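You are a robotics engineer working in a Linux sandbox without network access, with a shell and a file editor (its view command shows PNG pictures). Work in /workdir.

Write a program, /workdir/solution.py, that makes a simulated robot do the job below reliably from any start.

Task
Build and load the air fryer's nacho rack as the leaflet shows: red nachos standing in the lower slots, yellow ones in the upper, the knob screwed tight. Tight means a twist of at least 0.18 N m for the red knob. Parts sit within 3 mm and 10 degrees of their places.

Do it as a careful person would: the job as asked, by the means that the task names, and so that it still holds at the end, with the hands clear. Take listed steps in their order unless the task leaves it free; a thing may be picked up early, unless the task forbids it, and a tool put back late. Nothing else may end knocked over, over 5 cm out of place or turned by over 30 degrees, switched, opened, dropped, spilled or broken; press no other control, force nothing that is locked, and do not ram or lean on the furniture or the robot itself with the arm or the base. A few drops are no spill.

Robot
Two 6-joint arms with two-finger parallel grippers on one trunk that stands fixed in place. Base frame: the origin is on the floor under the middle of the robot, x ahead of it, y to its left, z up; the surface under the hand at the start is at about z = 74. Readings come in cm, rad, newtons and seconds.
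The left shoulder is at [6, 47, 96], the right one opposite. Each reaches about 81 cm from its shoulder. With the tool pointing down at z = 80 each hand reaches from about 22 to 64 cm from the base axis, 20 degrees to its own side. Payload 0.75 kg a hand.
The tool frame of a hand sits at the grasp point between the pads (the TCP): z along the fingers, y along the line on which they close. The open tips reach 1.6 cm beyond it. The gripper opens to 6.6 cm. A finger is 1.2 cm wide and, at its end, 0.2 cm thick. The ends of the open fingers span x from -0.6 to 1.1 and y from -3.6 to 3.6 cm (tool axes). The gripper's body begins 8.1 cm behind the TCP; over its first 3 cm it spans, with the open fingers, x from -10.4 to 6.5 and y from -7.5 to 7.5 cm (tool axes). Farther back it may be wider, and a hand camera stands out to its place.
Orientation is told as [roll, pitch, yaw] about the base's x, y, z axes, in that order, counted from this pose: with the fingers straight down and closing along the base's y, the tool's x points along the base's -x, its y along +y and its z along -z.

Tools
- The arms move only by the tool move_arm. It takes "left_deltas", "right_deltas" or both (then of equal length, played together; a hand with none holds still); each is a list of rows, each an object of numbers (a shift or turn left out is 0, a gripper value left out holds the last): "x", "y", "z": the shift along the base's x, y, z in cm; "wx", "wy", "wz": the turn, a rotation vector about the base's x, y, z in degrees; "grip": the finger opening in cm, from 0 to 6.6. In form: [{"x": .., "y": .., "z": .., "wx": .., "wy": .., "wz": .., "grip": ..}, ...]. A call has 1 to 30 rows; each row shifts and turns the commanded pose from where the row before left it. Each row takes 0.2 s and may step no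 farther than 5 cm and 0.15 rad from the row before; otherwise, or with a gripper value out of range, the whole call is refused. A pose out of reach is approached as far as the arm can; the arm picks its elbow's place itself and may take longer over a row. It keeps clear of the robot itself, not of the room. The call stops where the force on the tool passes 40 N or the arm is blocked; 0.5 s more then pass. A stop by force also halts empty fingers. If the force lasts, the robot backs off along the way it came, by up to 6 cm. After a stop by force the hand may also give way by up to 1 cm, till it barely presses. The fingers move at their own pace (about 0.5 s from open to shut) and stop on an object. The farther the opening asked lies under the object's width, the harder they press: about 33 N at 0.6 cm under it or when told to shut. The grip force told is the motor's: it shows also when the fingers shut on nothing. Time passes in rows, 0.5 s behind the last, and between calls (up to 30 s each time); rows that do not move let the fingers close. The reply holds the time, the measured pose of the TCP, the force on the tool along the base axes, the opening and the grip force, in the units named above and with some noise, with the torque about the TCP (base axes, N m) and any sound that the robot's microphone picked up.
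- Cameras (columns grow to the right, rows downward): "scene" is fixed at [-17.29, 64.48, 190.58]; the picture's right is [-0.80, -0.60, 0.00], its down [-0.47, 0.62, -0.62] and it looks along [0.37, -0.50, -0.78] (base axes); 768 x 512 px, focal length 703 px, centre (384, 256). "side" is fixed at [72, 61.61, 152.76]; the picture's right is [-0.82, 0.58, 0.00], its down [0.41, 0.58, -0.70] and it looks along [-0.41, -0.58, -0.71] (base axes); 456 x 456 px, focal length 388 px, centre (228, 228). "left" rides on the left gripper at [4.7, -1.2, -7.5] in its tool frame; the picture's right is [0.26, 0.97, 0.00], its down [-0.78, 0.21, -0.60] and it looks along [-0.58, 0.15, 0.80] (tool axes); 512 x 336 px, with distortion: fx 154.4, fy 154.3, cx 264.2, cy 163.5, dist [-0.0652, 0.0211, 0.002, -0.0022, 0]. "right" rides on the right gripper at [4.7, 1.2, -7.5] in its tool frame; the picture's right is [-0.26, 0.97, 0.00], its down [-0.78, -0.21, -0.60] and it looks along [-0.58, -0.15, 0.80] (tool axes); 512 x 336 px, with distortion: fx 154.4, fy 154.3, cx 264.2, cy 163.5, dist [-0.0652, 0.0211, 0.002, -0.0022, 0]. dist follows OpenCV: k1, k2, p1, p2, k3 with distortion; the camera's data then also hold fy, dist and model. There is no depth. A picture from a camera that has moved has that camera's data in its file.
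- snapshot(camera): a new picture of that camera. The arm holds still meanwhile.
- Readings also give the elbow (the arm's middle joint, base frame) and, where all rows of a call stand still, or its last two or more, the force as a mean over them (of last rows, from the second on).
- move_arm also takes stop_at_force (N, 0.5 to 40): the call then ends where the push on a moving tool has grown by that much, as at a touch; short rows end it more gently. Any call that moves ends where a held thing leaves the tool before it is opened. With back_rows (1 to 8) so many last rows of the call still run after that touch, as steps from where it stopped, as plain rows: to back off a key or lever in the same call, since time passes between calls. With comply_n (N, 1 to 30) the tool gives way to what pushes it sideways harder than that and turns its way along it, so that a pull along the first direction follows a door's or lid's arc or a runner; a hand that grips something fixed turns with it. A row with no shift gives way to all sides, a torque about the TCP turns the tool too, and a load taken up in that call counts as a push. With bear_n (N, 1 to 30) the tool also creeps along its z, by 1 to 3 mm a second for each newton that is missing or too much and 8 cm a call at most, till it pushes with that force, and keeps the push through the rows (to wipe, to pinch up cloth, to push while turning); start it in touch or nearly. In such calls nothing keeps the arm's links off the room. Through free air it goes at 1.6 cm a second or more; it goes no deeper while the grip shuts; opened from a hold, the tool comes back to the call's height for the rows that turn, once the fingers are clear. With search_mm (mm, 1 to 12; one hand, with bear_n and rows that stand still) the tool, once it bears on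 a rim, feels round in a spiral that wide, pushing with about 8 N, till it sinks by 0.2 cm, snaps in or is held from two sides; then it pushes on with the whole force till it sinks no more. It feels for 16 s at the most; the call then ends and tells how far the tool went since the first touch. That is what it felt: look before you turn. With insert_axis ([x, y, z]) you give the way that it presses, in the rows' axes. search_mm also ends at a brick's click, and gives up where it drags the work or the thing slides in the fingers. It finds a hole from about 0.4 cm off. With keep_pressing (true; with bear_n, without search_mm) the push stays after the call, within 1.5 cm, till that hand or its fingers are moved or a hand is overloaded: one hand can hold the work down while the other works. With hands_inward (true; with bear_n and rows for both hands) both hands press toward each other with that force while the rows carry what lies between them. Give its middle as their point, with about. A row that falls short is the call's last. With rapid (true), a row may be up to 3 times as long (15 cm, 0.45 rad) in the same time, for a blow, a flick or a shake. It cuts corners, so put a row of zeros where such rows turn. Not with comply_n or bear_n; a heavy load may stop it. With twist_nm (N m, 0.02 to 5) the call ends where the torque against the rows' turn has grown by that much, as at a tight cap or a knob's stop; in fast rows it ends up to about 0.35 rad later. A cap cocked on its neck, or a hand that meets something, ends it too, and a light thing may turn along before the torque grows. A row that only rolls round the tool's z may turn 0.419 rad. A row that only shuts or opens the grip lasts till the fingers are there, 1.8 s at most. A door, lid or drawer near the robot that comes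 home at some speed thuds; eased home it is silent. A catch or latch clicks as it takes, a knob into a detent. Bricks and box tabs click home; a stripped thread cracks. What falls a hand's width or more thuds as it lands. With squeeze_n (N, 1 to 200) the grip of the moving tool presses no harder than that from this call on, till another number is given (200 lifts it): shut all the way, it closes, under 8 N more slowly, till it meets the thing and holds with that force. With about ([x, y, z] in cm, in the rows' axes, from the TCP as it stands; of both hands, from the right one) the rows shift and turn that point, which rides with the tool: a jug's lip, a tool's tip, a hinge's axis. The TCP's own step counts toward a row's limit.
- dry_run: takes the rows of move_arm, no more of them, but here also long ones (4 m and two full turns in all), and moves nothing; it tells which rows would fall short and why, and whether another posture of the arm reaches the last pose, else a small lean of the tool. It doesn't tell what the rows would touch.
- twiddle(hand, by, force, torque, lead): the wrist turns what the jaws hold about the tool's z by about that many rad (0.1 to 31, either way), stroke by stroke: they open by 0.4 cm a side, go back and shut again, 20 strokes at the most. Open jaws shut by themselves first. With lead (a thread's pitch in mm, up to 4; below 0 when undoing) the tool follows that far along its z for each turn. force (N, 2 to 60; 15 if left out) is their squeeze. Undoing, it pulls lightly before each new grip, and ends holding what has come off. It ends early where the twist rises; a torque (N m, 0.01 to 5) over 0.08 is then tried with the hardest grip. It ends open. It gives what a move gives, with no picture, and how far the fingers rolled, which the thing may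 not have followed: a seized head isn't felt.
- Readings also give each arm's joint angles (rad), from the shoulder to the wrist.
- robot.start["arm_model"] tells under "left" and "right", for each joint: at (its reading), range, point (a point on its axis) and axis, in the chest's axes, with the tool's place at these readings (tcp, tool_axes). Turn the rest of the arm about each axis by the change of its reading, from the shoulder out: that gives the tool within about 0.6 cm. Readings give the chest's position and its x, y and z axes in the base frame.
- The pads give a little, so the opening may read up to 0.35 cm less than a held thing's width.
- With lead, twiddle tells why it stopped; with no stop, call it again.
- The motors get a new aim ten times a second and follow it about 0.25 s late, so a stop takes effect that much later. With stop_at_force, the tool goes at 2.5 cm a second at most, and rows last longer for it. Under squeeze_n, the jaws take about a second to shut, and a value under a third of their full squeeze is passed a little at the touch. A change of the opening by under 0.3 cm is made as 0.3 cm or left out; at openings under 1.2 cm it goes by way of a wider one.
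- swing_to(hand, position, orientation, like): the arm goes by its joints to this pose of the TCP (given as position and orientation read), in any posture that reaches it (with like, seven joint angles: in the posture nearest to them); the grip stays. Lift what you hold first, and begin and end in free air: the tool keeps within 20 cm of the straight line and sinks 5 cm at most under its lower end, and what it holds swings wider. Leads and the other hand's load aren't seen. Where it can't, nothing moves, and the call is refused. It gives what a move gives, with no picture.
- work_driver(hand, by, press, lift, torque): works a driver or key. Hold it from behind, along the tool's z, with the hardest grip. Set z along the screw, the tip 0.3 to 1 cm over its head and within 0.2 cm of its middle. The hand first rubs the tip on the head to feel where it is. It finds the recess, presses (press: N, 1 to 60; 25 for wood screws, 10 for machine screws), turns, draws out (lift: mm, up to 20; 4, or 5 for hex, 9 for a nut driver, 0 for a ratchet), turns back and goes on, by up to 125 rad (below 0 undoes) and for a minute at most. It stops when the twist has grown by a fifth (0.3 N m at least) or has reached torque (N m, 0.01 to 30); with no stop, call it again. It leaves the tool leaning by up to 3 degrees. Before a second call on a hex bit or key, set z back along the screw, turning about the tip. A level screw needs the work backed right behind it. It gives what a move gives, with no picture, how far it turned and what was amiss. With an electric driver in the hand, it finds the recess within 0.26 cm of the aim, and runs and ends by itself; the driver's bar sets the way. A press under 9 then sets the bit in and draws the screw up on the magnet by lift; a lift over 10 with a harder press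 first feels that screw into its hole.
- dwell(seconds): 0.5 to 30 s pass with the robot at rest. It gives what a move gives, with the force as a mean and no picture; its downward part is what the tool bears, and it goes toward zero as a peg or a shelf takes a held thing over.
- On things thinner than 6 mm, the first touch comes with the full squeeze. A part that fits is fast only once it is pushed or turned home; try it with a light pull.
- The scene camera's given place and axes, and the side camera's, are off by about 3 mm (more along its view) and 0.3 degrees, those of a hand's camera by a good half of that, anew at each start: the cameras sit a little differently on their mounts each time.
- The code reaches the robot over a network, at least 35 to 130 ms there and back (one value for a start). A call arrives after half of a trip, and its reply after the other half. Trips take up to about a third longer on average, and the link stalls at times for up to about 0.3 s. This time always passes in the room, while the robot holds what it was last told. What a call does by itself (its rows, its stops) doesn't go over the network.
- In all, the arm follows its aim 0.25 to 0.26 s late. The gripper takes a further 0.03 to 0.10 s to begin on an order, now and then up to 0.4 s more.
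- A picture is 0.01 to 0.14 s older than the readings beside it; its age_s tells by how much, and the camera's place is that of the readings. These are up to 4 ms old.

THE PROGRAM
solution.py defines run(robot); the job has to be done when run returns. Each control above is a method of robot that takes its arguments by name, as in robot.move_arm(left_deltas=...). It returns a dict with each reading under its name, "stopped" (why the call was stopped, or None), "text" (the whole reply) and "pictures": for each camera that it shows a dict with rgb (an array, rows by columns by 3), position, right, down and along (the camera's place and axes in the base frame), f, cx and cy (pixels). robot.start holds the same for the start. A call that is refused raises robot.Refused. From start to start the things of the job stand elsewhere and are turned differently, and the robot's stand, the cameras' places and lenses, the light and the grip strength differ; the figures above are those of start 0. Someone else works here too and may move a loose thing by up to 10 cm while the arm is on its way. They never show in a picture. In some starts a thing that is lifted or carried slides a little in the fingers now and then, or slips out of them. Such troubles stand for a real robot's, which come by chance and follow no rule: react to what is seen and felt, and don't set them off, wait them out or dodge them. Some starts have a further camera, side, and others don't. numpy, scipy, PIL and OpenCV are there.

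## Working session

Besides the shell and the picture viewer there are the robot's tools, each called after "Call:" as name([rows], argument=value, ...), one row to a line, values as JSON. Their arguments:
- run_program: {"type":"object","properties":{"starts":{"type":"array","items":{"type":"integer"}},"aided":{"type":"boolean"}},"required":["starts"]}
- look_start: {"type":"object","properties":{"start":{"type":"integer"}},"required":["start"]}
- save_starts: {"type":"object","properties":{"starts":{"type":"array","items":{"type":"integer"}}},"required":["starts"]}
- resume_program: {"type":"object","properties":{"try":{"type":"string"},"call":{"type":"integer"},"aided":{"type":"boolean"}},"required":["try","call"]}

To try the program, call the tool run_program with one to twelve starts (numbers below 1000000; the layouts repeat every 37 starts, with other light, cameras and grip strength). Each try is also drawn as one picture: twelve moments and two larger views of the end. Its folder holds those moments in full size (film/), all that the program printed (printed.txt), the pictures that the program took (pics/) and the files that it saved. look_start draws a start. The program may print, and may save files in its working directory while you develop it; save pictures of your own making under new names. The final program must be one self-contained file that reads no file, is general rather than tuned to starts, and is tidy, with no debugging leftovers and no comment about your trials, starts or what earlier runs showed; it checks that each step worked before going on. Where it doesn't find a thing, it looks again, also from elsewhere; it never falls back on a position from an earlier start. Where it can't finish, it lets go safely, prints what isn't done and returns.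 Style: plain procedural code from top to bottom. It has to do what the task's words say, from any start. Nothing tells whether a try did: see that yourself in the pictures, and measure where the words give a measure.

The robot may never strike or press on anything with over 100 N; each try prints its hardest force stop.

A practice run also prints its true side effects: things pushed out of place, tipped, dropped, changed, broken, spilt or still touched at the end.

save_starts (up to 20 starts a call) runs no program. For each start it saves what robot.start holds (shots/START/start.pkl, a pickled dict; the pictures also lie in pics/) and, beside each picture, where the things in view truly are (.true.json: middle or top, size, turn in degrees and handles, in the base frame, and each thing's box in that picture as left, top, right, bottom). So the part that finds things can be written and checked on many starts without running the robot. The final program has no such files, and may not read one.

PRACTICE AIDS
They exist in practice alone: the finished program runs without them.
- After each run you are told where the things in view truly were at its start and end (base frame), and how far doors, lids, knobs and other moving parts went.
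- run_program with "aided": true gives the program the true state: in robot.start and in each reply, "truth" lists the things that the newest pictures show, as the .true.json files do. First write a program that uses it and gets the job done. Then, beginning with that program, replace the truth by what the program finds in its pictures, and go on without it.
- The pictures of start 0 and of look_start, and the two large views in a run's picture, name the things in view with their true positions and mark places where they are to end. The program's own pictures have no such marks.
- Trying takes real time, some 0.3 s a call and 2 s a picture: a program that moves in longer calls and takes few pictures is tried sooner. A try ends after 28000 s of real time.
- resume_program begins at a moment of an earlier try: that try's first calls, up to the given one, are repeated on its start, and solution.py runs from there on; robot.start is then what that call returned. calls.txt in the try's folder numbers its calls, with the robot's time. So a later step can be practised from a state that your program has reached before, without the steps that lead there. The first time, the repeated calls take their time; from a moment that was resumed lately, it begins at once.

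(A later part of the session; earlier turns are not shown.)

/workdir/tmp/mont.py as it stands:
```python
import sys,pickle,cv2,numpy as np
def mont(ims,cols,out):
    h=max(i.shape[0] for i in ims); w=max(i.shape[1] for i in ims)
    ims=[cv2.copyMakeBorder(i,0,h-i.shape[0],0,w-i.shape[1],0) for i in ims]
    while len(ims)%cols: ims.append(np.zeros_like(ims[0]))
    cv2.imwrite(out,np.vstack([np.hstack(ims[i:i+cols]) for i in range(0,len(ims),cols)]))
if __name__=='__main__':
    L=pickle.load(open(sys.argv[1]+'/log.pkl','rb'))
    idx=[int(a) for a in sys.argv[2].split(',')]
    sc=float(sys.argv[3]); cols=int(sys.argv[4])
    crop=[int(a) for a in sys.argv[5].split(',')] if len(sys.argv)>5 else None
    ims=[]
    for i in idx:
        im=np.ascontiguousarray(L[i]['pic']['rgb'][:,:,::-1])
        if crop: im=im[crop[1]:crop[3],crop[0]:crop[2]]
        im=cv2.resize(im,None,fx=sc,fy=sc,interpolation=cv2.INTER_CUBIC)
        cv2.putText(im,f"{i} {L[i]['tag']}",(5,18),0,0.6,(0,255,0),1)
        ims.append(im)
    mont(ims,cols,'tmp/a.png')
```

```bash
cd /workdir && cat src/g_nacho.py src/h_run.py src/dev.py
```

```text
# ---------------------------------------------------------------- the nachos

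NACHO_PINCH, NACHO_WIDTH = 2.7, 0.3
WALL_HEIGHT, WALL_WIDTH = 1.2, 0.8
HOVER, BRITTLE, RACK_PLAY = 3.5, 9.0, 7.66 * DEG


def slot_pose(holder, k):
    pose = holder.pose @ holder.slots[k]
    return placed(*pose[:3, 3], yaw_of(pose))


def slot_grip(arm, holder, k, lean, pinch=NACHO_PINCH):
    """The better of the two ways to hold a nacho in a slot: its cost and the tool's pose in the slot's frame."""
    best = np.inf, None
    for flip in (0, np.pi):
        grip = pinch_at((0, 0, pinch), flip, lean)
        grasp = slot_pose(holder, k) @ grip
        if comfortable(arm, grasp, 57.6) and comfortable(arm, shift(z=HOVER) @ grasp):
            cost = awkwardness(arm, grasp, holder.opening, [job.pan, arm.stand]) + holder.trouble[k]
            if cost < best[0]:
                best = cost, grip
    return best


def plan_nacho(arm, sources, targets):
    """The cheapest move from one of some slots to one of others, each given as holder and number, or None."""
    best = 60.0, None
    for lean in np.arange(0, 35, 2) * DEG:
        if lean / DEG > best[0] or not sources or not targets:
            break
        ends = [min(((*slot_grip(arm, *slot, lean), slot) for slot in slots), key=lambda end: end[0])
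                for slots in (sources, targets)]
        cost = ends[0][0] + ends[1][0] + lean / DEG
        if cost < best[0]:
            best = cost, SimpleNamespace(arm=arm, lean=lean, source=ends[0][2], target=ends[1][2], cost=cost,
                                         grips=(ends[0][1], ends[1][1]))
    return best[1]


def see_nacho(views, colour, pose, tilt, others=(), spread=(0.4, 0.08, 0.03, 0.04, 0.02, 0.02)):
    """How a nacho stands off the given pose, or None. It may be tipped over by tilt; the others hide it."""
    def paint(view):
        image = PAINTS[colour](view)
        for other in others:
            image[cover(view, apply(other, NACHO))] = np.nan
        return image

    seen, share, count = max((fit(views, paint, [NACHO], pose @ turn(x=angle), spread, (5, 3, 2, 1.5))
                              for angle in sorted({0, -tilt, tilt}, key=abs)), key=lambda found: found[2])
    if VERBOSE: print('  nacho', six(inv(pose) @ seen), round(share, 2), count) #DEV
    return inv(pose) @ seen if share > 0.3 and count > 8 else None


def look_at_slot(arm, holder, k, grip):
    """Hover over a slot and look at it. grip is the tool's pose down there, in the slot's frame."""
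    for just_found in (False, True):
        hover = shift(z=HOVER) @ slot_pose(holder, k) @ grip
        if not reaches(arm, hover, REACH + 0.8):
            return None
        travel(arm, hover, rest=1)
        view = look(arm)
        if see_again(holder, view) or just_found:
            return view
        locate(arm, holder)


def grip_in_slot(arm, grasp, width, force=FIRM):
    """Grip a nacho or a slot's walls from the hover; a nacho breaks under a finger's end. Returns whether they are held."""
    opening = arm.opening
    if lower(arm, grasp, 0.5, BRITTLE) < 0.3 and shut_on(arm, width, force):
        if VERBOSE: print('  took', arm.opening, err(arm, grasp)) #DEV
        return True
    print('MISSED', DEV.n, width, arm.opening, err(arm, grasp)) #DEV
    leave_slot(arm, opening)
    return False


def leave_slot(arm, opening):
    open_to(arm, opening)
    glide(arm, shift(z=2.5) @ where(arm) @ shift(z=-2.0), speed=10.0, rest=1)


def take_nacho(arm, holder, k, grip):
    """Take the nacho out of a slot. Returns its pose in the hand, or None."""
    open_to(arm, holder.opening)
    view = look_at_slot(arm, holder, k, grip)
    if view is None:
        return None
    pose = slot_pose(holder, k)
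    seen = see_nacho([view], holder.load[k], pose, holder.tilt)
    if seen is not None:
        pose = pose @ shift(*seen[:2, 3])
    if not grip_in_slot(arm, pose @ grip, NACHO_WIDTH):
        return None
    held = inv(where(arm)) @ pose
    glide(arm, shift(z=2.5) @ where(arm), speed=8.0)
    return shift(y=-apply(held, (0, 0, NACHO_PINCH))[1]) @ held


def feel_slide(arm, slot, held):
    """Touch the held nacho down across a slot's walls, since it may have slid. Returns its pose in the hand."""
    across = slot @ turn(z=30 * DEG * np.sign(inverse(arm, slot @ inv(held))[5])) @ inv(held)
    glide(arm, shift(z=HOVER) @ across, speed=8.0, rest=1)
    slide = max(lower(arm, across, 0.4, BRITTLE) - WALL_HEIGHT, 0.0)
    print('SLIDE', DEV.n, round(slide, 2)) #DEV
    held = inv(where(arm)) @ shift(z=-slide) @ where(arm) @ held
    glide(arm, shift(z=2.0) @ where(arm), speed=6.0)
    return held


def set_nacho(arm, holder, k, grip, held, colour):
    """Stand the held nacho in a slot and let go. Returns whether it went in."""
    flip = turn(z=np.pi * round(yaw_of(grip @ held) / np.pi))
    for attempt in range(6):
        view = look_at_slot(arm, holder, k, flip @ inv(held))
        if view is None:
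            return False
        seen = see_nacho([view], colour, view.tool @ held, 0, (), (0.3, 0.15, 0.1, 0.002, 0.02, 0.002))
        aside = shift(y=(0.0 if seen is None else seen[1, 3]) + (0, 0, 0.12, -0.12, 0.2, -0.2)[attempt])
        seated = slot_pose(holder, k) @ flip @ inv(held @ aside)
        left = lower(arm, seated, 0.5, BRITTLE)
        if VERBOSE: print('  set', err(arm, seated)) #DEV
        if left < 0.8 and apart(where(arm)[:3, 3], seated[:3, 3]) < 0.5:
            if left > 0.45: print('SLID', DEV.n, round(left, 2)) #DEV
            leave_slot(arm, holder.opening)
            return True
        print('NOT IN', DEV.n, round(left, 2)) #DEV
        glide(arm, shift(z=2.5) @ where(arm), speed=6.0)
        held = feel_slide(arm, slot_pose(holder, k) @ flip, held)
    return False


def move_nacho(move):
    """Carry a nacho from slot to slot; if it does not go in, put it back. Returns whether it has arrived."""
    arm, (source, i), (target, j) = move.arm, move.source, move.target
    colour = source.load[i]
    print('nacho', DEV.n, arm.side, colour, source.name, i, '->', j, 'lean', round(move.lean / DEG), 'cost', round(move.cost, 1)) #DEV
    try:
        held = take_nacho(arm, source, i, move.grips[0])
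        if held is None:
            source.trouble[i] += 6
            return False
        source.load[i] = None
        if set_nacho(arm, target, j, move.grips[1], held, colour):
            target.load[j] = colour
            return True
        target.trouble[j] += 6
        need(set_nacho(arm, source, i, move.grips[0], held, colour), "a nacho went into no slot")
        source.load[i] = colour
    except Dropped:
        source.load[i] = None
        look(arm); mark('drop%d' % DEV.n) #DEV
    return False


def hover_over_nacho(arm, k):
    """Bring the open hand over a slot of the topmost rack. Returns the grip in the slot's frame, or None."""
    move = plan_nacho(arm, [(job.tier, k)], [(job.tier, k)])
    open_to(arm, job.tier.opening)
    return move.grips[0] if move and look_at_slot(arm, job.tier, k, move.grips[0]) else None


def centre_nacho(arm, k, along):
    """Slide a nacho, which stands so far from its slot's middle, back to the middle."""
    grip = hover_over_nacho(arm, k)
    slot = slot_pose(job.tier, k)
    if grip is not None and grip_in_slot(arm, slot @ shift(along, 0, 0.3) @ grip, NACHO_WIDTH, GENTLE):
        goal = shift(*-along * slot[:3, 0]) @ where(arm)
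        for _ in range(4):
            if VERBOSE: print('  adjust', DEV.n, gap(where(arm), goal)[:3] @ slot[:3, :3], arm.force) #DEV
            if abs(gap(where(arm), goal)[:3] @ slot[:3, 0]) > 0.07:
                drive(arm, [without_reversing(arm, goal)], rest=2)
        arm.holding = 0.0
        squeeze(arm, GENTLE, 0.9)
        leave_slot(arm, job.tier.opening)


def right_nacho(arm, k):
    """Stand a tipped nacho upright: the fingers close in on its tip without gripping it."""
    grip = hover_over_nacho(arm, k)
    if grip is not None:
        if lower(arm, slot_pose(job.tier, k) @ shift(z=1.1) @ grip, 0.5, BRITTLE) < 0.3:
            squeeze(arm, GENTLE, 0.7)
        leave_slot(arm, job.tier.opening)


def inspect_tier(arm):
    """See which nachos stand in the topmost rack. Returns how each stands off its place, None where it is not seen."""
    tier, views = job.tier, []
    open_to(arm, WIDE)
    for aside in (-65, 0, 65, -35, 35, -80, 80):
        if len(views) == 0 or abs(aside) not in (0, 65):
            locate(arm, tier)
        middle = apply(tier.pose, (0, 0, 2.2))
        travel(arm, vantage(arm, middle, 19, bearing(arm.shoulder, middle) + aside * DEG, 30 * DEG), rest=1)
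        view = look(arm)
        if see_again(tier, view):
            view.pose = inv(tier.pose) @ view.pose
            views.append(view)
        if len(views) == 3:
            break
    need(views, "the nachos in the rack could not be seen")
    tier.load = [nacho_colour(views, slot, tier.tilt) for slot in tier.slots]
    stances = []
    for slot, colour in zip(tier.slots, tier.load):
        others = [other for other, there in zip(tier.slots, tier.load) if there and other is not slot]
        stances.append(see_nacho(views, colour, slot, tier.tilt, others) if colour else None)
    print('inspect', DEV.n, len(views), [None if s is None else (round(float(s[0, 3]), 2), round(turn_of(s)[0] / DEG)) for s in stances], true_radii(), [t['yaw'] for t in truth('pan') + truth('rack')]) #DEV
    return stances


def turn_tier(arm, angle):
    """Turn the topmost rack on the post: the fingers shut gently on a slot's walls, where these should be.

    Returns how far it has turned, or None if the walls were not gripped.
    """
    tier, before = job.tier, yaw_of(job.tier.pose)
    k = min(range(8), key=lambda k: slot_grip(arm, tier, k, 0)[0] + 0.2 * apart(arm.shoulder, slot_pose(tier, k)[:3, 3]))
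    grip = slot_grip(arm, tier, k, 0)[1]
    open_to(arm, tier.opening)
    gripped = grip is not None and look_at_slot(arm, tier, k, shift(x=1.1) @ grip) is not None
    if gripped:
        slot = tier.pose @ turn(z=angle) @ tier.slots[k]
        gripped = grip_in_slot(arm, placed(*apply(slot, (1.1, 0, 1.3 - NACHO_PINCH)), yaw_of(slot)) @ grip, WALL_WIDTH, GENTLE)
    if gripped:
        leave_slot(arm, tier.opening)
    else:
        tier.trouble[k] += 1
        bring_pan(arm)
    locate(arm, tier)
    print('turn', DEV.n, gripped, round(angle / DEG, 1), round(wrap(yaw_of(tier.pose) - before) / DEG, 1), [t['yaw'] for t in truth('pan') + truth('rack')]) #DEV
    return wrap(yaw_of(tier.pose) - before) if gripped else None


def centre_tier(arm):
    """Turn the topmost rack square with the pan. It has some play on the post, whose end tells where square is."""
    tier = job.tier
    locate(arm, tier)
    for _ in range(12):
        if tier.square is None or apart(tier.square[:3, 3], tier.pose[:3, 3]) > 0.8:
            turned = turn_tier(arm, 5 * DEG)
            if turned is not None and turned < 2 * DEG:
                tier.square = tier.pose @ turn(z=-RACK_PLAY)
            continue
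        askew = wrap(yaw_of(tier.square) - yaw_of(tier.pose))
        if abs(askew) < 1.2 * DEG:
            return
        turn_tier(arm, np.clip(askew, -5 * DEG, 5 * DEG))


def read_stand(arm):
    """See which nachos are in the arm's stand."""
    stand, views = arm.stand, []
    open_to(arm, WIDE)
    locate(arm, stand)
    for along in (-6, 5):
        travel(arm, vantage(arm, apply(stand.pose, (along, 0, 2)), 17, yaw_of(stand.pose) - side_of(arm) * 75 * DEG), rest=1)
        views.append(look(arm))
        see_again(stand, views[-1])
    stand.load = [nacho_colour(views, slot_pose(stand, k), stand.tilt) for k in range(8)]
    print('stand', arm.side, six(stand.pose), stand.load) #DEV


def slide_stand(arm, distance):
    """Slide the arm's stand along its length, by the nacho in its nearest slot or by that slot's walls."""
    stand = arm.stand
    pinch, width = (NACHO_PINCH - 0.4, NACHO_WIDTH) if stand.load[0] else (0.85, WALL_WIDTH)
    grip = min((slot_grip(arm, stand, 0, lean * DEG, pinch) for lean in (0, 10, 20)), key=lambda grip: grip[0])[1]
    need(grip is not None, "the nacho stand is out of reach")
    open_to(arm, stand.opening)
    if look_at_slot(arm, stand, 0, grip) and grip_in_slot(arm, slot_pose(stand, 0) @ grip, width):
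        start = where(arm)
        try:
            glide(arm, shift(*distance * stand.pose[:3, 0]) @ start, speed=4.0, rest=1)
        except Dropped:
            pass
        stand.pose = shift(*where(arm)[:2, 3] - start[:2, 3]) @ stand.pose
        leave_slot(arm, stand.opening)
    locate(arm, stand)


def draw_stand(arm):
    """Draw the stand nearer, if the arm does not reach all of its nachos."""
    read_stand(arm)
    if arm.stand.home is None:
        arm.stand.home = arm.stand.pose
    for _ in range(3):
        ahead, aside = apply(inv(arm.stand.pose), arm.shoulder)[:2] - arm.stand.slots[7][:2, 3]
        excess = -ahead - np.sqrt(57.0 ** 2 - max(abs(aside) - 3, 8) ** 2)
        print('excess', excess) #DEV
        if excess < 0:
            return
        slide_stand(arm, -excess - 0.6)


def return_stand(arm):
    """Push the stand back to where it was."""
    for _ in range(3):
        distance = (inv(arm.stand.pose) @ arm.stand.home)[0, 3]
        print('stand off by', distance) #DEV
        if distance < 1.5:
            return
        slide_stand(arm, distance)


def next_move(main, colour):
    """The next move that brings a nacho of that colour into an empty slot of the topmost rack, or None.

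    The other arm goes first, since it reaches only the slots on its side. Where those that it reaches well are
    too few, the main arm moves nachos on from them.
    """
    other, tier = next(arm for arm in job.arms if arm is not main), job.tier
    empty, full = ([(tier, k) for k in range(8) if bool(tier.load[k]) == filled] for filled in (False, True))
    stock = {arm.side: [(arm.stand, k) for k in range(8) if arm.stand.load[k] == colour] for arm in job.arms}
    direct, blocked = (plan_nacho(other, stock[other.side], slots) for slots in (empty, full))
    if blocked and (direct is None or direct.cost > blocked.cost + 12):
        direct = plan_nacho(main, [blocked.target], empty) or direct
    return direct or plan_nacho(main, stock[main.side], empty)


def fill_tier(main, colour):
    """Stand a nacho of that colour in each slot of the topmost rack, upright and in the slot's middle."""
    tier = job.tier
    for rounds_left in range(13, -1, -1):
        for _ in range(24):
            move = next_move(main, colour)
            if move is None:
                break
            if not move_nacho(move):
                read_stand(move.arm)
                inspect_tier(main)
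                bring_pan(main)
        if not job.knob.foot:
            centre_tier(main)
        stances = inspect_tier(main)
        if tier.load != [colour] * 8:
            for arm in job.arms:
                draw_stand(arm)
            bring_pan(main)
            continue
        alongs = [0.0 if stance is None else stance[0, 3] for stance in stances]
        shifted = [k for k in range(8) if abs(alongs[k]) > (0.15 if rounds_left > 7 else 0.23)]
        tipped = [k for k in range(8) if stances[k] is None or abs(turn_of(stances[k])[0]) > 4.5 * DEG]
        print('fix', shifted, tipped) #DEV
        if not shifted and (not tipped or rounds_left < 2):
            return
        for k in shifted:
            centre_nacho(main, k, alongs[k])
        for k in [] if shifted else tipped:
            right_nacho(main, k)
    raise Unfinished("the %s nachos are not all in place" % colour)


# ---------------------------------------------------------------- the job

def withdraw():
    """Let go of whatever is still held, and take both hands away."""
    for arm in job.arms:
        if arm.holding:
            arm.holding = 0.0
            lower(arm, shift(z=job.table + 1.7 - where(arm)[2, 3]) @ where(arm), 0.6, BRITTLE)
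            let_go(arm, arm.opening)
        park(arm)


def run(robot):
    to_do = ["pan", "lower rack", "riser", "red nachos", "upper rack", "knob", "yellow nachos", "stands back in place"]

    def done():
        print("done:", to_do.pop(0))
        mark(str(8 - len(to_do))) #DEV

    begin(robot)
    try:
        survey()
        main = nearer_arm(job.knob.pose)
        other = next(arm for arm in job.arms if arm is not main)
        job.main = main; mark('survey') #DEV
        bring_pan(main)
        done()
        put_on_post(main, main.rack)
        bring_pan(main)
        done()
        put_on_post(nearer_arm(job.riser.pose), job.riser)
        done()
        for arm in job.arms:
            draw_stand(arm)
        centre_tier(main)
        fill_tier(main, "red")
        done()
        if apart(other.shoulder, job.pan.pose[:3, 3]) > 64:
            bring_pan(other, 61.0)
        put_on_post(other, other.rack)
        bring_pan(main)
        centre_tier(main)
        done()
        screw_knob(main)
        done()
        fill_tier(main, "yellow")
        done()
        for arm in job.arms:
            return_stand(arm)
        done()
    except (Unfinished, robot.Refused) as trouble:
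        print("UNFINISHED", trouble, DEV.n) #DEV
        print("Not done: %s; %s." % (", ".join(to_do), trouble))
    withdraw()
# ---- development wrapper (never part of the final program)
import pickle, base64, zlib, time
np.set_printoptions(precision=2, suppress=True, linewidth=160)
VERBOSE = False
DEV = SimpleNamespace(drives=[], n=0, log=[], moves=[], marks={}, last=None, truth=None)
class Spy:
    def __init__(s, robot): s._r = robot; s.Refused = robot.Refused; s.start = robot.start
    def __getattr__(s, name):
        f = getattr(s._r, name)
        def call(**kw):
            out = f(**kw); DEV.n += 1
            if name == 'snapshot':
                DEV.truth = out.get('truth')
                import sys
                fr = sys._getframe(1); tag = []
                while fr and len(tag) < 4: tag.append(fr.f_code.co_name); fr = fr.f_back
                arm = [a for a in job.arms if a.side == kw['camera']]
                DEV.log.append(dict(n=DEV.n, cam=kw['camera'], pic=dict(out['pictures'][kw['camera']]), truth=out.get('truth'), tag='<'.join(tag[1:]),
                                    job=freeze(('robot', 'floor'))))
            else:
                DEV.last = out
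                DEV.moves.append((DEV.n, name, kw, {k: v for k, v in out.items() if k not in ('pictures', 'truth')}))
            return out
        return call
def freeze(skip):
    keep = [getattr(a, 'views', None) for a in job.arms]
    for a in job.arms: a.views = None
    out = pickle.dumps({k: v for k, v in vars(job).items() if k not in skip})
    for a, v in zip(job.arms, keep): a.views = v
    return out
def mark(name):
    f = job.floor; small = SimpleNamespace(points=f.points[0, 0], edge=(f.edge * 4).clip(0, 100).astype(np.int8), room=(f.room * 4).clip(-100, 100).astype(np.int8), n=len(f.points))
    DEV.marks[name] = (DEV.n, base64.b64encode(zlib.compress(pickle.dumps((freeze(('robot', 'floor')), small)))).decode())
    print('MARK', name, DEV.n, 't', DEV.last and DEV.last['clock'])
def restore(robot, n, blob):
    state, f = pickle.loads(zlib.decompress(base64.b64decode(blob))); vars(job).update(pickle.loads(state)); job.robot = robot; DEV.n = n
    half = (f.n - 1) / 2 * CELL; job.floor = SimpleNamespace(points=grid(f.points + half, half, CELL, job.table), edge=f.edge / 4, room=f.room / 4)
def dump():
    open("out.txt", "w").write("\n".join(OUT) + "\n")
    pickle.dump(DEV.log, open('log.pkl', 'wb')); pickle.dump(DEV.moves, open('mov.pkl', 'wb')); pickle.dump(DEV.marks, open('marks.pkl', 'wb'))
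    pickle.dump(DEV.drives, open('drives.pkl', 'wb'))
    if hasattr(DEV, 'extra'): pickle.dump(DEV.extra, open('extra.pkl', 'wb'))
def err(arm, pose):
    e = gap(pose, where(arm)); return np.r_[e[:3] * 10, e[3:] / DEG].round(1)
def six(p): return np.r_[p[:3, 3], turn_of(turn(z=-yaw_of(p)) @ p)[:2] / DEG, yaw_of(p) / DEG]
import builtins
OUT = []
def print(*a):
    line = " ".join(str(x) for x in a); OUT.append(line)
    if line.startswith(("UNFIN", "DROP", "STOP", "!")): builtins.print(line[:160])
def run(robot):
    try: experiment(Spy(robot))
    except Unfinished as e: print("UNFINISHED", e)
    finally: dump()
def truth(name):
    T = DEV.truth['things'] if isinstance(DEV.truth, dict) else DEV.truth
    return [t for t in T or [] if name in t['name']]
def brief(reply): return ' | '.join(l for l in reply['text'].split('\n') if not l.startswith(('left', 'right', 'chest', 'clock', 'stops so')))
def true_radii():
    R = truth('rack'); N = truth('nacho')
    if not R: return ''
    top = max(R, key=lambda t: t['centre'][2]) if job.tier.foot > 5 else min(R, key=lambda t: apart(t['centre'], job.tier.pose[:3, 3]))
    out = [None] * 8
    for t in N:
        if apart(t['centre'], top['centre']) < 9 and 0 < t['centre'][2] - top['centre'][2] < 3:
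            out[int(round((bearing(top['centre'], t['centre']) - yaw_of(job.tier.pose)) / (45 * DEG))) % 8] = round(float(apart(t['centre'], top['centre'])) - 5.3, 2)
    return out
```

```bash
cd /workdir && grep -n -E "pan route|slide|knob|MARK|carry|tier " runs/045_start16/out.txt | grep -v refit | cut -c1-200 | head -70; cat tmp/ed.py; cat tmp/sm.sh; cat tmp/lib.py | head -60
```

```text
143:MARK survey 49 t 84.5
144:pan route [[61.2, 8.5], [44.2, 7.8]] [54.74 66.83] left
154:carry riser left 14.9 [ 49.63   2.86  77.47   0.   -14.   -30.  ] [ 40.81  35.56  77.47   0.   -14.   -30.  ]
167:carry knob left 0.0 [ 43.78   4.73  77.2    0.     0.   -48.02] [45.42 40.64 77.2   0.    0.   -8.02]
188:slide left [ 61.57   8.01  82.85  -0.   -36.   -30.  ] [  44.51    8.35   82.81   -0.    -36.   -120.  ]
196:pan route [[62.4, 7.3], [44.2, 7.8]] [54.74 66.83] left
204:slide left [ 61.84   7.7   82.85  -0.   -38.   -32.66] [  44.55    8.36   82.79   -0.    -38.   -122.66]
209:pan route [[62.7, 6.9], [44.2, 7.8]] [54.74 66.83] left
217:slide left [ 62.16   7.19  82.84  -0.   -40.   -26.55] [  44.5     8.41   82.77   -0.    -40.   -116.55]
225:pan route [[57.7, 6.7], [44.2, 7.8]] [54.74 66.83] left
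232:slide left [ 57.39   6.91  82.93   0.   -28.   -39.39] [ 43.85   8.13  82.88   0.   -28.   -39.39]
240:pan route [[53.5, 7.2], [44.2, 7.8]] [54.74 66.83] left
248:slide left [ 53.35   7.39  82.99  -0.   -18.   -39.06] [ 43.98   8.03  82.95  -0.   -18.   -39.06]
251:pan route [[45.2, 7.5]] [55.65 67.13] left
253:MARK 1 169 t 254.9
300:tier [ 45.05   7.42  75.04  -0.16   0.05 -38.66]
301:pan route [[45.0, 7.4]] [55.62 66.97] left
303:MARK 2 226 t 314.5
352:MARK 3 263 t 354.3
670:pan route [[44.8, 7.1]] [55.65 66.6 ] left
1042:MARK 4 971 t 1326.0
1043:pan route [[44.9, 7.2], [44.2, 4.6]] [57.07 64.23] right
1049:slide left [ 44.85   7.23  83.24  -0.    -6.   -88.78] [ 44.21   4.74  83.29  -0.    -6.   -88.78]
1052:pan route [[44.7, 5.5]] [56.82 65.21] right
1083:tier [43.65  6.24 80.89  0.24 -0.48 55.72]
1084:pan route [[43.7, 6.2]] [55.51 65.2 ] left
1180:MARK 5 1138 t 1527.2
1184:knob left inf
1187:carry knob left 1.9 [45.31 40.67 77.2   0.    0.   18.32] [45.42 40.24 77.2   0.    0.   18.32]
1201:knob left inf
1204:carry knob left 1.9 [45.48 40.27 77.2   0.    0.   18.  ] [45.42 40.24 77.2   0.    0.   18.  ]
1217:knob left inf
1220:carry knob left 1.8 [45.7  40.23 77.2   0.    0.   16.03] [45.82 40.24 77.2   0.    0.   16.03]
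1231:knob left inf
1234:carry knob left 2.1 [46.03 40.34 77.2   0.    0.   25.47] [45.82 40.24 77.2   0.    0.   15.47]
1249:knob left inf
1252:carry knob left 2.3 [45.95 40.25 77.2   0.    0.   22.7 ] [45.82 40.24 77.2   0.    0.   22.7 ]
1267:knob left inf
1270:carry knob left 2.1 [45.86 40.28 77.2   0.    0.   20.92] [45.82 40.24 77.2   0.    0.   20.92]
1278:UNFINISHED the knob did not go on the post 1271
1279:Not done: knob, yellow nachos, stands back in place; the knob did not go on the post.
def sub(f,a,b,n=1):
    s=open(f).read(); assert s.count(a)>=1,(f,a); assert n==0 or s.count(a)==n,(f,a,s.count(a)); open(f,'w').write(s.replace(a,b))
def cut(f,start,end,new=''):
    s=open(f).read(); i=s.index(start); j=s.index(end,i) if end else len(s); open(f,'w').write(s[:i]+new+s[j:])
A,B,C,D,E,F,G,H=['/workdir/src/%s.py'%n for n in 'a_arm b_see c_cal d_find e_hand f_stack g_nacho h_run'.split()]
#!/bin/bash
# sm.sh RUN [pattern]
for d in /workdir/runs/$1*; do echo "== $(basename $d)"; grep -E "${2:-^(inspect|tighten|knob over|MISS|NOT IN|wiggle|DROP|UNFIN|POSTURE|!|carry|stand off|Not done|Trace)}" $d/out.txt | cut -c1-170; done
import sys,glob,pickle,json; sys.path.insert(0,'/workdir/tmp')
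for _f in sorted(glob.glob('/workdir/src/[a-z]_*.py')): exec(compile(open(_f).read(),_f,'exec'))
from mont import mont
np.set_printoptions(precision=2,suppress=True,linewidth=160)
job.table=74.0; VERBOSE=False
def load(run): return pickle.load(open(glob.glob(f'/workdir/runs/{run}*')[0]+'/log.pkl','rb'))
def V(d):
    vars(job).update(pickle.loads(d['job'])); return make_view([a for a in job.arms if a.side==d['cam']][0],d['pic'])
def six(p): return np.r_[p[:3, 3], turn_of(turn(z=-yaw_of(p)) @ p)[:2] / DEG, yaw_of(p) / DEG]
def draw(view,bodies=(),S=2,box=None,text='',pts=None,gain=1.0,col=(0,255,0)):
    x0,y0,x1,y1=box if box is not None else (0,0,view.rgb.shape[1],view.rgb.shape[0])
    M=np.float32([[S,0,(.5-x0)*S-.5],[0,S,(.5-y0)*S-.5]])
    im=cv2.warpAffine(np.clip(view.rgb[...,::-1]*gain,0,255).astype(np.uint8),M,(int((x1-x0)*S),int((y1-y0)*S)),flags=cv2.INTER_CUBIC)
    P=[outline(view,b,2.0)[0] for b in bodies]+([np.asarray(pts)] if pts is not None else [])
    for p in P:
        for q in (project(view,p)-(x0,y0)+.5)*S-.5:
            if abs(q).max()<5000: cv2.circle(im,(int(round(q[0])),int(round(q[1]))),1 if S>3 else 0,col,-1)
    cv2.putText(im,text,(3,12),0,.45,(0,255,255)); return im
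def around(view,p,w,h=None):
    u=project(view,np.asarray(p,float)); h=h or w; return (int(u[0]-w),int(u[1]-h),int(u[0]-w)+2*w,int(u[1]-h)+2*h)
def show(ims,cols): mont(list(ims),cols,'/workdir/tmp/a.png')
def start_arms(s):
    st=pickle.load(open(f'/workdir/shots/{s}/start.pkl','rb')); job.arms=[new_arm(h,st) for h in ('left','right')]; take(st); return st
def fitdims(views,paint,make,x0,widths=(6,4,3,2,1.5,1.5)):
    x=np.array(x0,float); ims=[np.where(v.clear,gaussian_filter(paint(v),.6),np.nan) for v in views]
    for w in widths:
        E=[find_edges(v,im,make(x),w) for v,im in zip(views,ims)]
        def res(x):
            o=[]
            for v,(P,px,n,_) in zip(views,E):
                if not len(px): continue
                best=np.full(len(px),1e9)
                for b in make(x):
                    C=project(v,outline(v,b,0.5)[0]).astype(np.float32)
                    d=np.array([cv2.pointPolygonTest(C,(float(a),float(c)),True) for a,c in px]); best=np.where(abs(d)<abs(best),d,best)
                o.append(best)
            return np.concatenate(o)
        r=least_squares(res,x,loss='cauchy',f_scale=w/4,diff_step=None,x_scale=1,jac=lambda x:np.array([(res(x+e*.01)-res(x-e*.01))/.02 for e in np.eye(len(x))]).T,max_nfev=8); x=r.x
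    return x,np.median(abs(r.fun))
PAL=np.array([(0,0,0),(255,130,40),(60,140,200),(0,0,255),(70,70,70),(220,220,220)],np.uint8)
def topim(views,mid,half=50,z=75,S=2): return cv2.resize(PAL[top_view(views,mid,half,z)[1][::-1,::-1]],None,fx=S,fy=S,interpolation=0)
```

```bash
cd /workdir && grep -n -B32 -A22 "STOPPED 917" runs/045_start11/out.txt | cut -c1-220
```

```text
921-  lower 875 0.3 [ 0.3 -0.5 -2.8 -0.2  0.  -0.4] [-9.8 -7.5  2.9] 4.62
922-  took 2.74 [ 0.1 -1.1 -3.7 -0.2  0.  -0.4]
923-  lower 879 0.6 [-0.2 -0.5 17.8 -0.1 -0.2  0. ] [2.2 2.4 3.9] 2.74
924-  lower 880 0.6 [-0.1 -0.5 11.   0.   0.4  0.2] [-9.3 -5.1  4.2] 2.74
925-  lower 881 0.6 [ 0.3  0.1  6.   0.  -0.2  0. ] [ 2.  -0.4  3.9] 2.74
926-  lower 882 0.6 [-1.1  0.5 -0.9  0.   0.4  0.1] [-9.8 -4.7  4.3] 2.74
927-  lower 883 -0.09 [ 0.4 -0.5 -1.2  0.  -0.3  0.1] [0.9 1.  3. ] 2.74
928-  refit rack [ 34.23  -2.68  80.64   0.22   0.22 -15.88] 0.88 269
929-  refit knob [ 50.17 -17.44  74.     0.     0.     0.06] 0.88 23
930-  refit knob [ 50.18 -17.45  74.    -0.    -0.    25.04] 1.0 26
931-knob right 0.7
932-  refit knob [ 50.1  -17.53  74.02  -0.     0.    24.28] 0.84 38
933-  lower 894 0.2 [ 1.3 -0.1  8.3  0.1 -0.2  0.3] [-12.2  -7.5   3.2] 4.62
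934-  lower 895 0.6 [ 1.2 -0.2  3.3  0.1 -0.3 -0.3] [3.3 1.6 4. ] 4.62
935-  lower 896 0.2 [-2.   0.3 -1.2 -0.3  0.3 -0. ] [-12.4  -9.2   2.5] 4.62
936-  lower 897 -0.12 [-0.   0.  -0.7 -0.   0.2  0.1] [-11.8  -7.3   3.5] 4.62
937-  took 2.66 [ 1.3 -0.1 -0.9  0.2  0.   0.2]
938-  refit knob [34.47 -2.97 85.42 -0.62 -0.07 70.84] 0.87 26
939-  in hand [-0.11  0.05  0.07 -0.51 -0.13  1.59]
940-  lower 902 0.2 [-1.2  0.6 10.9  0.1  0.3 -0.1] [ -9.3 -13.9  -1.2] 2.66
941-  lower 903 0.5 [ 0.1  0.5  5.6  0.  -0.1  0.1] [-3.1 -4.8  1.7] 2.66
942-  lower 904 0.5 [ 0.8 -0.5  2.2 -0.1 -0.  -0.1] [1.6 3.2 3.8] 2.66
943-  lower 905 0.22 [-0.   0.1 -0.4  0.2  0.1 -0.2] [ 4.8  6.7 10.1] 2.66
944-  lower 906 0.25 [-0.2  0.2  7.9 -0.  -0.2  0. ] [0.2 0.  8.9] 2.66
945-  lower 907 0.25 [ 0.5  1.   7.6  0.4 -0.1 -0. ] [ 3.9  8.6 13.4] 2.66
946-  lower 908 0.25 [ 0.6  1.3  7.5  0.5 -0.3 -0.1] [ 5.2  9.6 15.2] 2.66
947-wiggle 908 0.12 [ 0.6  1.3  7.5  0.5 -0.3 -0.1] [ 5.2  9.6 15.2]
948-  lower 910 0.2 [-0.8 -0.   2.5 -0.3  0.3  0.1] [ -7.8 -10.1   7.5] 2.66
949-  lower 911 0.25 [-0.6 -0.1  2.4 -0.2  0.1  0.1] [-1.2  0.2 16.5] 2.66
950-  lower 912 0.24 [-0.6 -0.1  2.3 -0.   0.2  0.1] [-0.9  3.2 18. ] 2.66
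951-  lower 913 0.23 [-0.5 -0.1  2.4  0.2  0.1 -0.2] [-2.4 -2.5 20.7] 2.66
952-knob rests [-0.5 -0.1  2.4  0.2  0.1 -0.2]
953:STOPPED 917 stopped in row 23 (right hand): the force on the tool passed its limit at 42 N (the readings are from after the stop); the commanded pose is now the m 0.9754579852754172
954-tighten [ 0.06  0.08  0.04  0.07  0.09 -0.02  0.09 -0.03  0.13  0.07 -0.02  0.05 -0.    0.09] friction 0.03
955-stroke 932 q5 2.12 [ 34.42  -3.04  83.29   0.     0.   -65.45] over seat 0.55 0.01 2.66 [([33.7, -3.4, 79.1], -106.0)]
956-  refit knob [ 34.39  -2.64  83.38  -0.01   0.32 -68.07] 0.84 41
957-  lower 943 0.6 [ 0.6  0.4  9.3  0.1 -0.1  0.1] [1.5 3.3 4.4] 4.62
958-  lower 944 0.6 [ 0.2 -0.2  4.1  0.1 -0.1  0. ] [1.9 2.2 4.2] 4.62
959-  lower 945 0.41 [-1.1  1.  -0.3  0.2  0.2 -0.1] [1.  2.9 5.1] 4.62
960-  lower 946 -0.03 [ 0.4 -0.6 -1.2 -0.1 -0.1 -0.1] [0.7 0.3 3.4] 4.62
961-  took 2.74 [-0.1 -0.3 -1.6 -0.1 -0.2  0. ]
962-stroke 951 q5 2.54 [34.25 -2.48 83.38  0.    0.   -3.48] over seat 0.64 0.06 2.66 [([33.7, -3.3, 79.1], -106.0)]
963-  refit knob [34.39 -2.68 83.32  0.21  0.14  1.85] 0.91 43
964-  lower 961 0.6 [-0.2 -0.6  5.6  0.2  0.2  0.2] [1.1 3.1 5. ] 4.62
965-  lower 962 0.56 [ 0.4 -1.   0.8 -0.1 -0.1  0.1] [1.7 2.5 5.1] 4.62
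966-  lower 963 0.08 [-0.6  0.9 -1.1 -0.1  0.  -0.4] [ -8.6 -14.2   0.4] 4.62
967-  lower 964 -0.11 [-0.6 -0.2 -0.9 -0.1  0.3  0.1] [ -8.4 -11.7   0.2] 4.62
968-  took 2.74 [-0.2 -0.7 -1.4 -0.2  0.3  0.1]
969-stroke 969 q5 2.55 [34.25 -2.56 83.32  0.    0.   93.81] over seat 0.58 0.07 2.66 [([33.7, -3.3, 79.1], -106.0)]
970-  refit knob [34.4  -2.65 83.27  0.1  -0.23 92.57] 1.0 46
971-  lower 980 0.6 [-0.1 -0.2  4.6  0.1  0.2 -0.2] [1.9 4.  3.2] 4.62
972-  lower 981 0.46 [ 0.4 -0.8 -0.3  0.  -0.2 -0.2] [-2.4 -4.2  2.6] 4.62
973-  took 2.74 [-0.2 -0.9 -3.1 -0.3 -0.1 -0.1]
974-stroke 986 q5 2.55 [ 34.3   -2.53  83.27   0.     0.   177.96] over seat 0.53 0.09 2.66 [([33.8, -3.3, 79.1], -106.0)]
975-  refit knob [ 34.44  -2.67  83.2   -0.03  -0.09 177.93] 0.89 42
```

```bash
cd /workdir && for d in runs/04[2-5]*; do echo $d; grep -B3 "knob rests" $d/out.txt | cut -c1-140; done
```

```text
runs/042_start14
carry knob left 30.9 [ 63.25  11.12  77.07  -0.   -30.   -34.37] [ 50.63  19.4   77.07  -0.   -30.   -54.37]
knob left 0.9
wiggle 1165 0.12 [ 0.7 -0.8  6.7 -0.4 -0.6  0.2] [ 8.9 -9.7 10.9]
knob rests [ 0.7  1.   0.2  0.2  0.1 -0.1]
runs/043_start16
! reds [ 0.01 -0.09  0.08  0.   -0.13  0.   -0.13  0.1 ] -0.02 0 [([44.5, 6.0], -138.0)]
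knob left 3.2
knob rests [-0.5 -0.1  0.7  0.4 -0.1  0. ]
runs/044_start14
runs/045_start11
  lower 911 0.25 [-0.6 -0.1  2.4 -0.2  0.1  0.1] [-1.2  0.2 16.5] 2.66
  lower 912 0.24 [-0.6 -0.1  2.3 -0.   0.2  0.1] [-0.9  3.2 18. ] 2.66
  lower 913 0.23 [-0.5 -0.1  2.4  0.2  0.1 -0.2] [-2.4 -2.5 20.7] 2.66
knob rests [-0.5 -0.1  2.4  0.2  0.1 -0.2]
runs/045_start14
  lower 1009 0.1 [1.1 1.4 0.1 0.1 0.2 0.2] [15.  -9.5 15.3] 2.69
  lower 1010 0.01 [ 1.1  1.3  0.1  0.2  0.1 -0. ] [11.8 -5.3 15. ] 2.69
  lower 1011 0.01 [ 1.   1.3  0.1  0.2 -0.  -0. ] [ 4.5  7.8 10.9] 2.65
knob rests [ 1.   1.3  0.1  0.2 -0.  -0. ]
runs/045_start16
runs/045_start6
  lower 1046 0.25 [-0.3  0.7  7.1  0.4  0.2  0.1] [-3.9  3.8  1.6] 2.64
  lower 1047 0.25 [ 0.2  0.3  2.  -0.1  0.2  0. ] [ 1.9 -4.1  3. ] 2.64
  lower 1048 0.2 [-0.   0.9  0.7 -0.1  0.2  0.1] [ 1.  -0.5  5.4] 2.64
knob rests [-0.   0.9  0.7 -0.1  0.2  0.1]
```

```bash
cd /workdir && for s in 11 6 14; do grep -E "^stroke|tighten|took 2.[5-7]|refit knob" runs/045_start$s/out.txt | tail -42 | cut -c1-170; echo; done
```

```text
  refit knob [60.88 -9.55 74.    0.    0.   -4.52] 0.75 15
  refit knob [60.89 -9.52 74.   -0.   -0.   21.41] 0.85 17
  took 2.59 [ 1.6 -0.2 -0.9 -0.1 -0.1  0.1]
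  refit knob [60.77 -9.64 74.    0.    0.   -4.91] 0.86 24
  refit knob [60.79 -9.64 74.   -0.   -0.   21.98] 0.96 27
  refit knob [60.83 -9.59 74.    0.    0.   -5.17] 0.89 24
  refit knob [60.83 -9.62 74.    0.   -0.   25.58] 0.93 25
  refit knob [60.78 -9.69 74.03  0.   -0.   26.45] 0.8 36
  took 2.74 [ 0.1 -1.1 -3.7 -0.2  0.  -0.4]
  refit knob [ 50.17 -17.44  74.     0.     0.     0.06] 0.88 23
  refit knob [ 50.18 -17.45  74.    -0.    -0.    25.04] 1.0 26
  refit knob [ 50.1  -17.53  74.02  -0.     0.    24.28] 0.84 38
  took 2.66 [ 1.3 -0.1 -0.9  0.2  0.   0.2]
  refit knob [34.47 -2.97 85.42 -0.62 -0.07 70.84] 0.87 26
tighten [ 0.06  0.08  0.04  0.07  0.09 -0.02  0.09 -0.03  0.13  0.07 -0.02  0.05 -0.    0.09] friction 0.03
stroke 932 q5 2.12 [ 34.42  -3.04  83.29   0.     0.   -65.45] over seat 0.55 0.01 2.66 [([33.7, -3.4, 79.1], -106.0)]
  refit knob [ 34.39  -2.64  83.38  -0.01   0.32 -68.07] 0.84 41
  took 2.74 [-0.1 -0.3 -1.6 -0.1 -0.2  0. ]
stroke 951 q5 2.54 [34.25 -2.48 83.38  0.    0.   -3.48] over seat 0.64 0.06 2.66 [([33.7, -3.3, 79.1], -106.0)]
  refit knob [34.39 -2.68 83.32  0.21  0.14  1.85] 0.91 43
  took 2.74 [-0.2 -0.7 -1.4 -0.2  0.3  0.1]
stroke 969 q5 2.55 [34.25 -2.56 83.32  0.    0.   93.81] over seat 0.58 0.07 2.66 [([33.7, -3.3, 79.1], -106.0)]
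  refit knob [34.4  -2.65 83.27  0.1  -0.23 92.57] 1.0 46
  took 2.74 [-0.2 -0.9 -3.1 -0.3 -0.1 -0.1]
stroke 986 q5 2.55 [ 34.3   -2.53  83.27   0.     0.   177.96] over seat 0.53 0.09 2.66 [([33.8, -3.3, 79.1], -106.0)]
  refit knob [ 34.44  -2.67  83.2   -0.03  -0.09 177.93] 0.89 42
  took 2.74 [ 0.2 -1.1 -4.1 -0.3 -0.1  0.3]
stroke 1003 q5 2.55 [ 34.3   -2.52  83.2    0.     0.   -91.26] over seat 0.46 0.06 2.66 [([33.8, -3.2, 79.1], -106.0)]
  refit knob [ 34.43  -2.65  83.14  -0.13   0.1  -91.79] 0.81 38
  took 2.66 [ 0.5 -0.5 -0.  -0.2  0.5 -0.3]
stroke 1021 q5 2.54 [33.98 -1.75 83.14  0.    0.   -0.9 ] over seat 0.4 0.08 2.59 [([33.8, -3.2, 79.1], -106.0)]
  refit knob [34.21 -2.08 83.1   0.03  0.09 -0.8 ] 0.89 42
  took 2.66 [ 1.9 -0.6 -0.  -0.3 -0.   0.1]
stroke 1040 q5 2.55 [33.78 -0.99 83.1   0.    0.   89.54] over seat 0.36 0.1 2.59 [([33.5, -2.7, 79.1], -112.0)]
  refit knob [33.95 -1.33 82.99  0.07  0.1  92.45] 0.83 39
  took 2.74 [-0.5 -0.7 -3.4 -0.3 -0.1  0.2]
stroke 1057 q5 2.55 [  33.78   -1.18   82.99    0.      0.   -177.  ] over seat 0.25 0.1 2.66 [([33.3, -1.9, 79.1], -118.0)]
  refit knob [  33.95   -1.33   82.94   -0.02   -0.14 -177.55] 0.98 45
  took 2.66 [ 2.4 -0.2 -0.2  0.1 -0.  -0. ]
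tighten [0.01 0.27 0.25 0.26] friction 0.08
stroke 1081 q5 0.32 [33.58 -0.74 82.94  0.    0.   35.86] over seat 0.2 0.12 2.63 [([33.3, -1.9, 79.1], -118.0)]
  refit knob [33.79 -0.59 82.9   0.04 -0.07 37.69] 0.89 25

  refit knob [62.15 22.57 74.    0.   -0.   21.41] 0.9 19
  refit knob [62.08 22.65 74.    0.    0.   10.82] 1.0 33
  refit knob [62.06 22.67 74.   -0.   -0.   24.37] 0.91 31
  took 2.62 [ 1.5  2.2 -1.6  0.4  0.3  0.3]
  refit knob [62.03 22.53 74.    0.    0.    6.59] 0.85 23
  refit knob [62.02 22.52 74.    0.   -0.   25.06] 0.81 22
  refit knob [62.03 22.55 74.    0.    0.    9.54] 0.96 27
  refit knob [62.04 22.54 74.   -0.    0.   23.59] 0.82 23
  refit knob [61.92 22.54 74.02  0.   -0.   14.97] 0.8 37
  took 2.62 [ 1.7 -1.7  2.5  0.1 -0.4 -0.1]
  refit knob [54.8  26.19 74.   -0.    0.    1.55] 0.74 20
  refit knob [54.78 26.21 74.   -0.    0.   21.08] 0.93 25
  refit knob [54.73 26.14 74.02  0.    0.   20.06] 0.69 31
  took 2.64 [-0.7  0.8 -3.8  0.2  0.3 -0.3]
  refit knob [ 40.72   4.95  86.03  -1.    -0.14 -24.17] 0.79 23
stroke 1052 q5 2.54 [  40.72    4.88   83.53    0.      0.   -155.57] over seat 0.55 0.05 2.64 [([40.8, 4.6, 79.1], -136.0)]
  refit knob [  40.46    4.9    83.45   -0.14   -0.05 -156.5 ] 0.82 40
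  took 2.72 [ 1.3  0.9 -2.2  0.5 -0.  -0.2]
stroke 1070 q5 2.57 [ 40.49   4.85  83.45   0.     0.   -65.52] over seat 0.47 0.01 2.64 [([40.8, 4.6, 79.1], -136.0)]
  refit knob [ 40.44   4.88  83.42   0.05   0.02 -65.51] 0.88 45
  took 2.74 [ 1.2  1.5 -2.2 -0.   0.3  0. ]
stroke 1090 q5 2.58 [40.51  4.85 83.42  0.    0.   24.87] over seat 0.44 0.06 2.64 [([40.8, 4.6, 79.1], -136.0)]
  refit knob [40.41  5.02 83.34 -0.03 -0.06 25.08] 0.96 46
  took 2.72 [ 0.7 -0.1 -3.1 -0.3  0.3  0.1]
stroke 1108 q5 2.56 [ 40.4    5.    83.34   0.     0.   115.82] over seat 0.36 0.05 2.64 [([40.7, 4.7, 79.1], -135.0)]
  refit knob [ 40.43   5.03  83.27  -0.21   0.05 114.7 ] 0.92 44
  took 2.7 [-0.2 -2.8  0.9 -0.3  0.1 -0.2]
stroke 1128 q5 2.57 [  40.41    4.86   83.27    0.      0.   -155.73] over seat 0.29 0.08 2.64 [([40.7, 4.7, 79.1], -135.0)]
  refit knob [  40.42    4.84   83.21   -0.01    0.08 -153.07] 0.88 43
  took 2.74 [ 0.7  1.6 -4.8  0.2 -0.  -0.1]
stroke 1146 q5 2.56 [ 40.48   4.85  83.21   0.     0.   -61.9 ] over seat 0.23 0.06 2.64 [([40.7, 4.6, 79.1], -134.0)]
  refit knob [ 40.41   4.91  83.09   0.12   0.04 -62.85] 0.86 44
  took 2.72 [ 1.5  2.3 -3.9  0.6  0.3 -0.1]
stroke 1165 q5 2.57 [40.42  4.89 83.09  0.    0.   24.1 ] over seat 0.11 0.05 2.64 [([40.7, 4.6, 79.1], -135.0)]
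  refit knob [40.37  4.85 83.06 -0.03 -0.04 25.83] 0.78 39
  took 2.72 [ 0.7 -0.2 -2.6  0.1 -0.1 -0. ]
stroke 1183 q5 2.57 [ 40.47   4.86  83.06   0.     0.   116.6 ] over seat 0.08 0.06 2.64 [([40.7, 4.6, 79.1], -135.0)]
  refit knob [ 40.42   4.86  82.96  -0.12  -0.01 118.45] 0.79 37
  took 2.74 [ 0.1 -0.4 -5.4 -0.2  0.1  0.3]
tighten [-0.09  0.26  0.37  0.39] friction 0.06
stroke 1208 q5 0.62 [ 40.42   4.78  82.96   0.     0.   -40.75] over seat -0.02 0.06 2.64 [([40.7, 4.6, 79.1], -135.0)]
  refit knob [ 40.41   4.95  82.91   0.15  -0.19 -39.1 ] 0.88 28

  refit knob [63.52 10.63 74.   -0.    0.   28.2 ] 0.9 19
  refit knob [63.54 10.78 74.   -0.    0.    3.66] 0.96 23
  refit knob [63.54 10.79 74.   -0.    0.   25.55] 0.96 23
  took 2.58 [ 0.   2.1 -2.2  0.3 -0.3 -0.5]
  took 2.58 [-0.3  0.6 -0.7  0.  -0.2 -0.1]
  refit knob [63.55 10.66 74.    0.    0.   -7.3 ] 0.93 26
  refit knob [63.54 10.68 74.   -0.    0.   22.71] 0.96 27
  refit knob [63.53 10.67 74.    0.   -0.   -5.  ] 0.89 25
  refit knob [63.53 10.7  74.    0.   -0.   18.72] 0.89 25
  refit knob [63.48 10.71 74.02 -0.   -0.   24.96] 0.72 33
  took 2.79 [ 1.6  0.3 -0.6  0.3  0.1  0.3]
  refit knob [50.8  18.52 74.    0.    0.    0.52] 0.89 24
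  refit knob [50.78 18.5  74.    0.   -0.   21.07] 0.96 26
  refit knob [50.72 18.57 74.02  0.    0.   15.48] 0.77 36
  took 2.69 [ 0.7 -1.5 -0.1 -0.4 -0.1  0.1]
  refit knob [ 40.69   5.04  85.5    0.83   0.55 -30.83] 0.84 26
stroke 1015 q5 2.55 [  41.06    4.69   83.45    0.      0.   -160.29] over seat 0.55 0.09 2.65 [([40.6, 4.6, 79.1], -95.0)]
  refit knob [  40.73    4.79   83.4     0.05    0.17 -152.53] 0.86 42
  took 2.75 [ 0.9 -1.4 -5.5 -0.3  0.2  0.2]
stroke 1035 q5 2.54 [ 40.92   4.84  83.4    0.     0.   -55.53] over seat 0.5 0.11 2.65 [([40.6, 4.6, 79.1], -95.0)]
  refit knob [ 40.75   4.77  83.32   0.23  -0.07 -56.59] 0.85 41
  took 2.75 [ 0.6  0.2 -3.6 -0.3 -0.1  0.3]
stroke 1052 q5 2.55 [40.9   4.81 83.32  0.    0.   25.33] over seat 0.41 0.07 2.65 [([40.6, 4.6, 79.1], -95.0)]
  refit knob [40.73  4.78 83.23  0.02 -0.18 25.24] 0.86 42
stroke 1070 q5 2.54 [ 40.92   4.84  83.23   0.     0.   116.75] over seat 0.32 0.05 2.65 [([40.6, 4.6, 79.1], -95.0)]
  refit knob [ 40.69   4.78  83.17  -0.03   0.06 119.12] 0.68 36
  took 2.75 [ 1.   0.2 -2.8 -0.2 -0.2 -0. ]
stroke 1090 q5 2.55 [  40.93    4.84   83.17    0.      0.   -151.1 ] over seat 0.27 0.08 2.65 [([40.6, 4.6, 79.1], -95.0)]
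  refit knob [  40.71    4.78   83.14    0.06    0.15 -150.98] 0.73 37
  took 2.75 [ 0.6 -0.6 -1.6 -0.4 -0.1 -0.1]
stroke 1109 q5 2.54 [ 40.94   4.84  83.14   0.     0.   -62.57] over seat 0.24 0.05 2.65 [([40.6, 4.6, 79.1], -95.0)]
  refit knob [ 40.71   4.81  83.02   0.4   -0.13 -61.51] 0.76 38
  took 2.72 [ 0.7 -0.9 -3.7  0.1 -0.5 -0.1]
stroke 1129 q5 2.54 [40.91  4.85 83.02  0.    0.   27.6 ] over seat 0.12 0.05 2.65 [([40.6, 4.6, 79.1], -95.0)]
  refit knob [40.71  4.84 82.9   0.04 -0.23 26.62] 0.9 44
  took 2.72 [ 1.7  1.1 -1.3  0.6 -0.2 -0.1]
stroke 1149 q5 2.55 [ 40.87   4.87  82.9    0.     0.   115.41] over seat -0.0 0.04 2.65 [([40.6, 4.6, 79.1], -95.0)]
  refit knob [ 40.71   4.84  82.82  -0.15  -0.06 115.69] 0.82 41
  took 2.72 [ 0.9  0.8 -3.1  0.3 -0.1 -0.3]
tighten [0.05 0.23 0.19 0.26 0.28 0.28] friction 0.07
stroke 1174 q5 0.75 [ 40.8    4.95  82.82   0.     0.   -49.2 ] over seat -0.08 0.1 2.69 [([40.6, 4.6, 79.1], -95.0)]
  refit knob [ 40.65   4.88  82.8    0.18  -0.1  -45.51] 0.75 24
```

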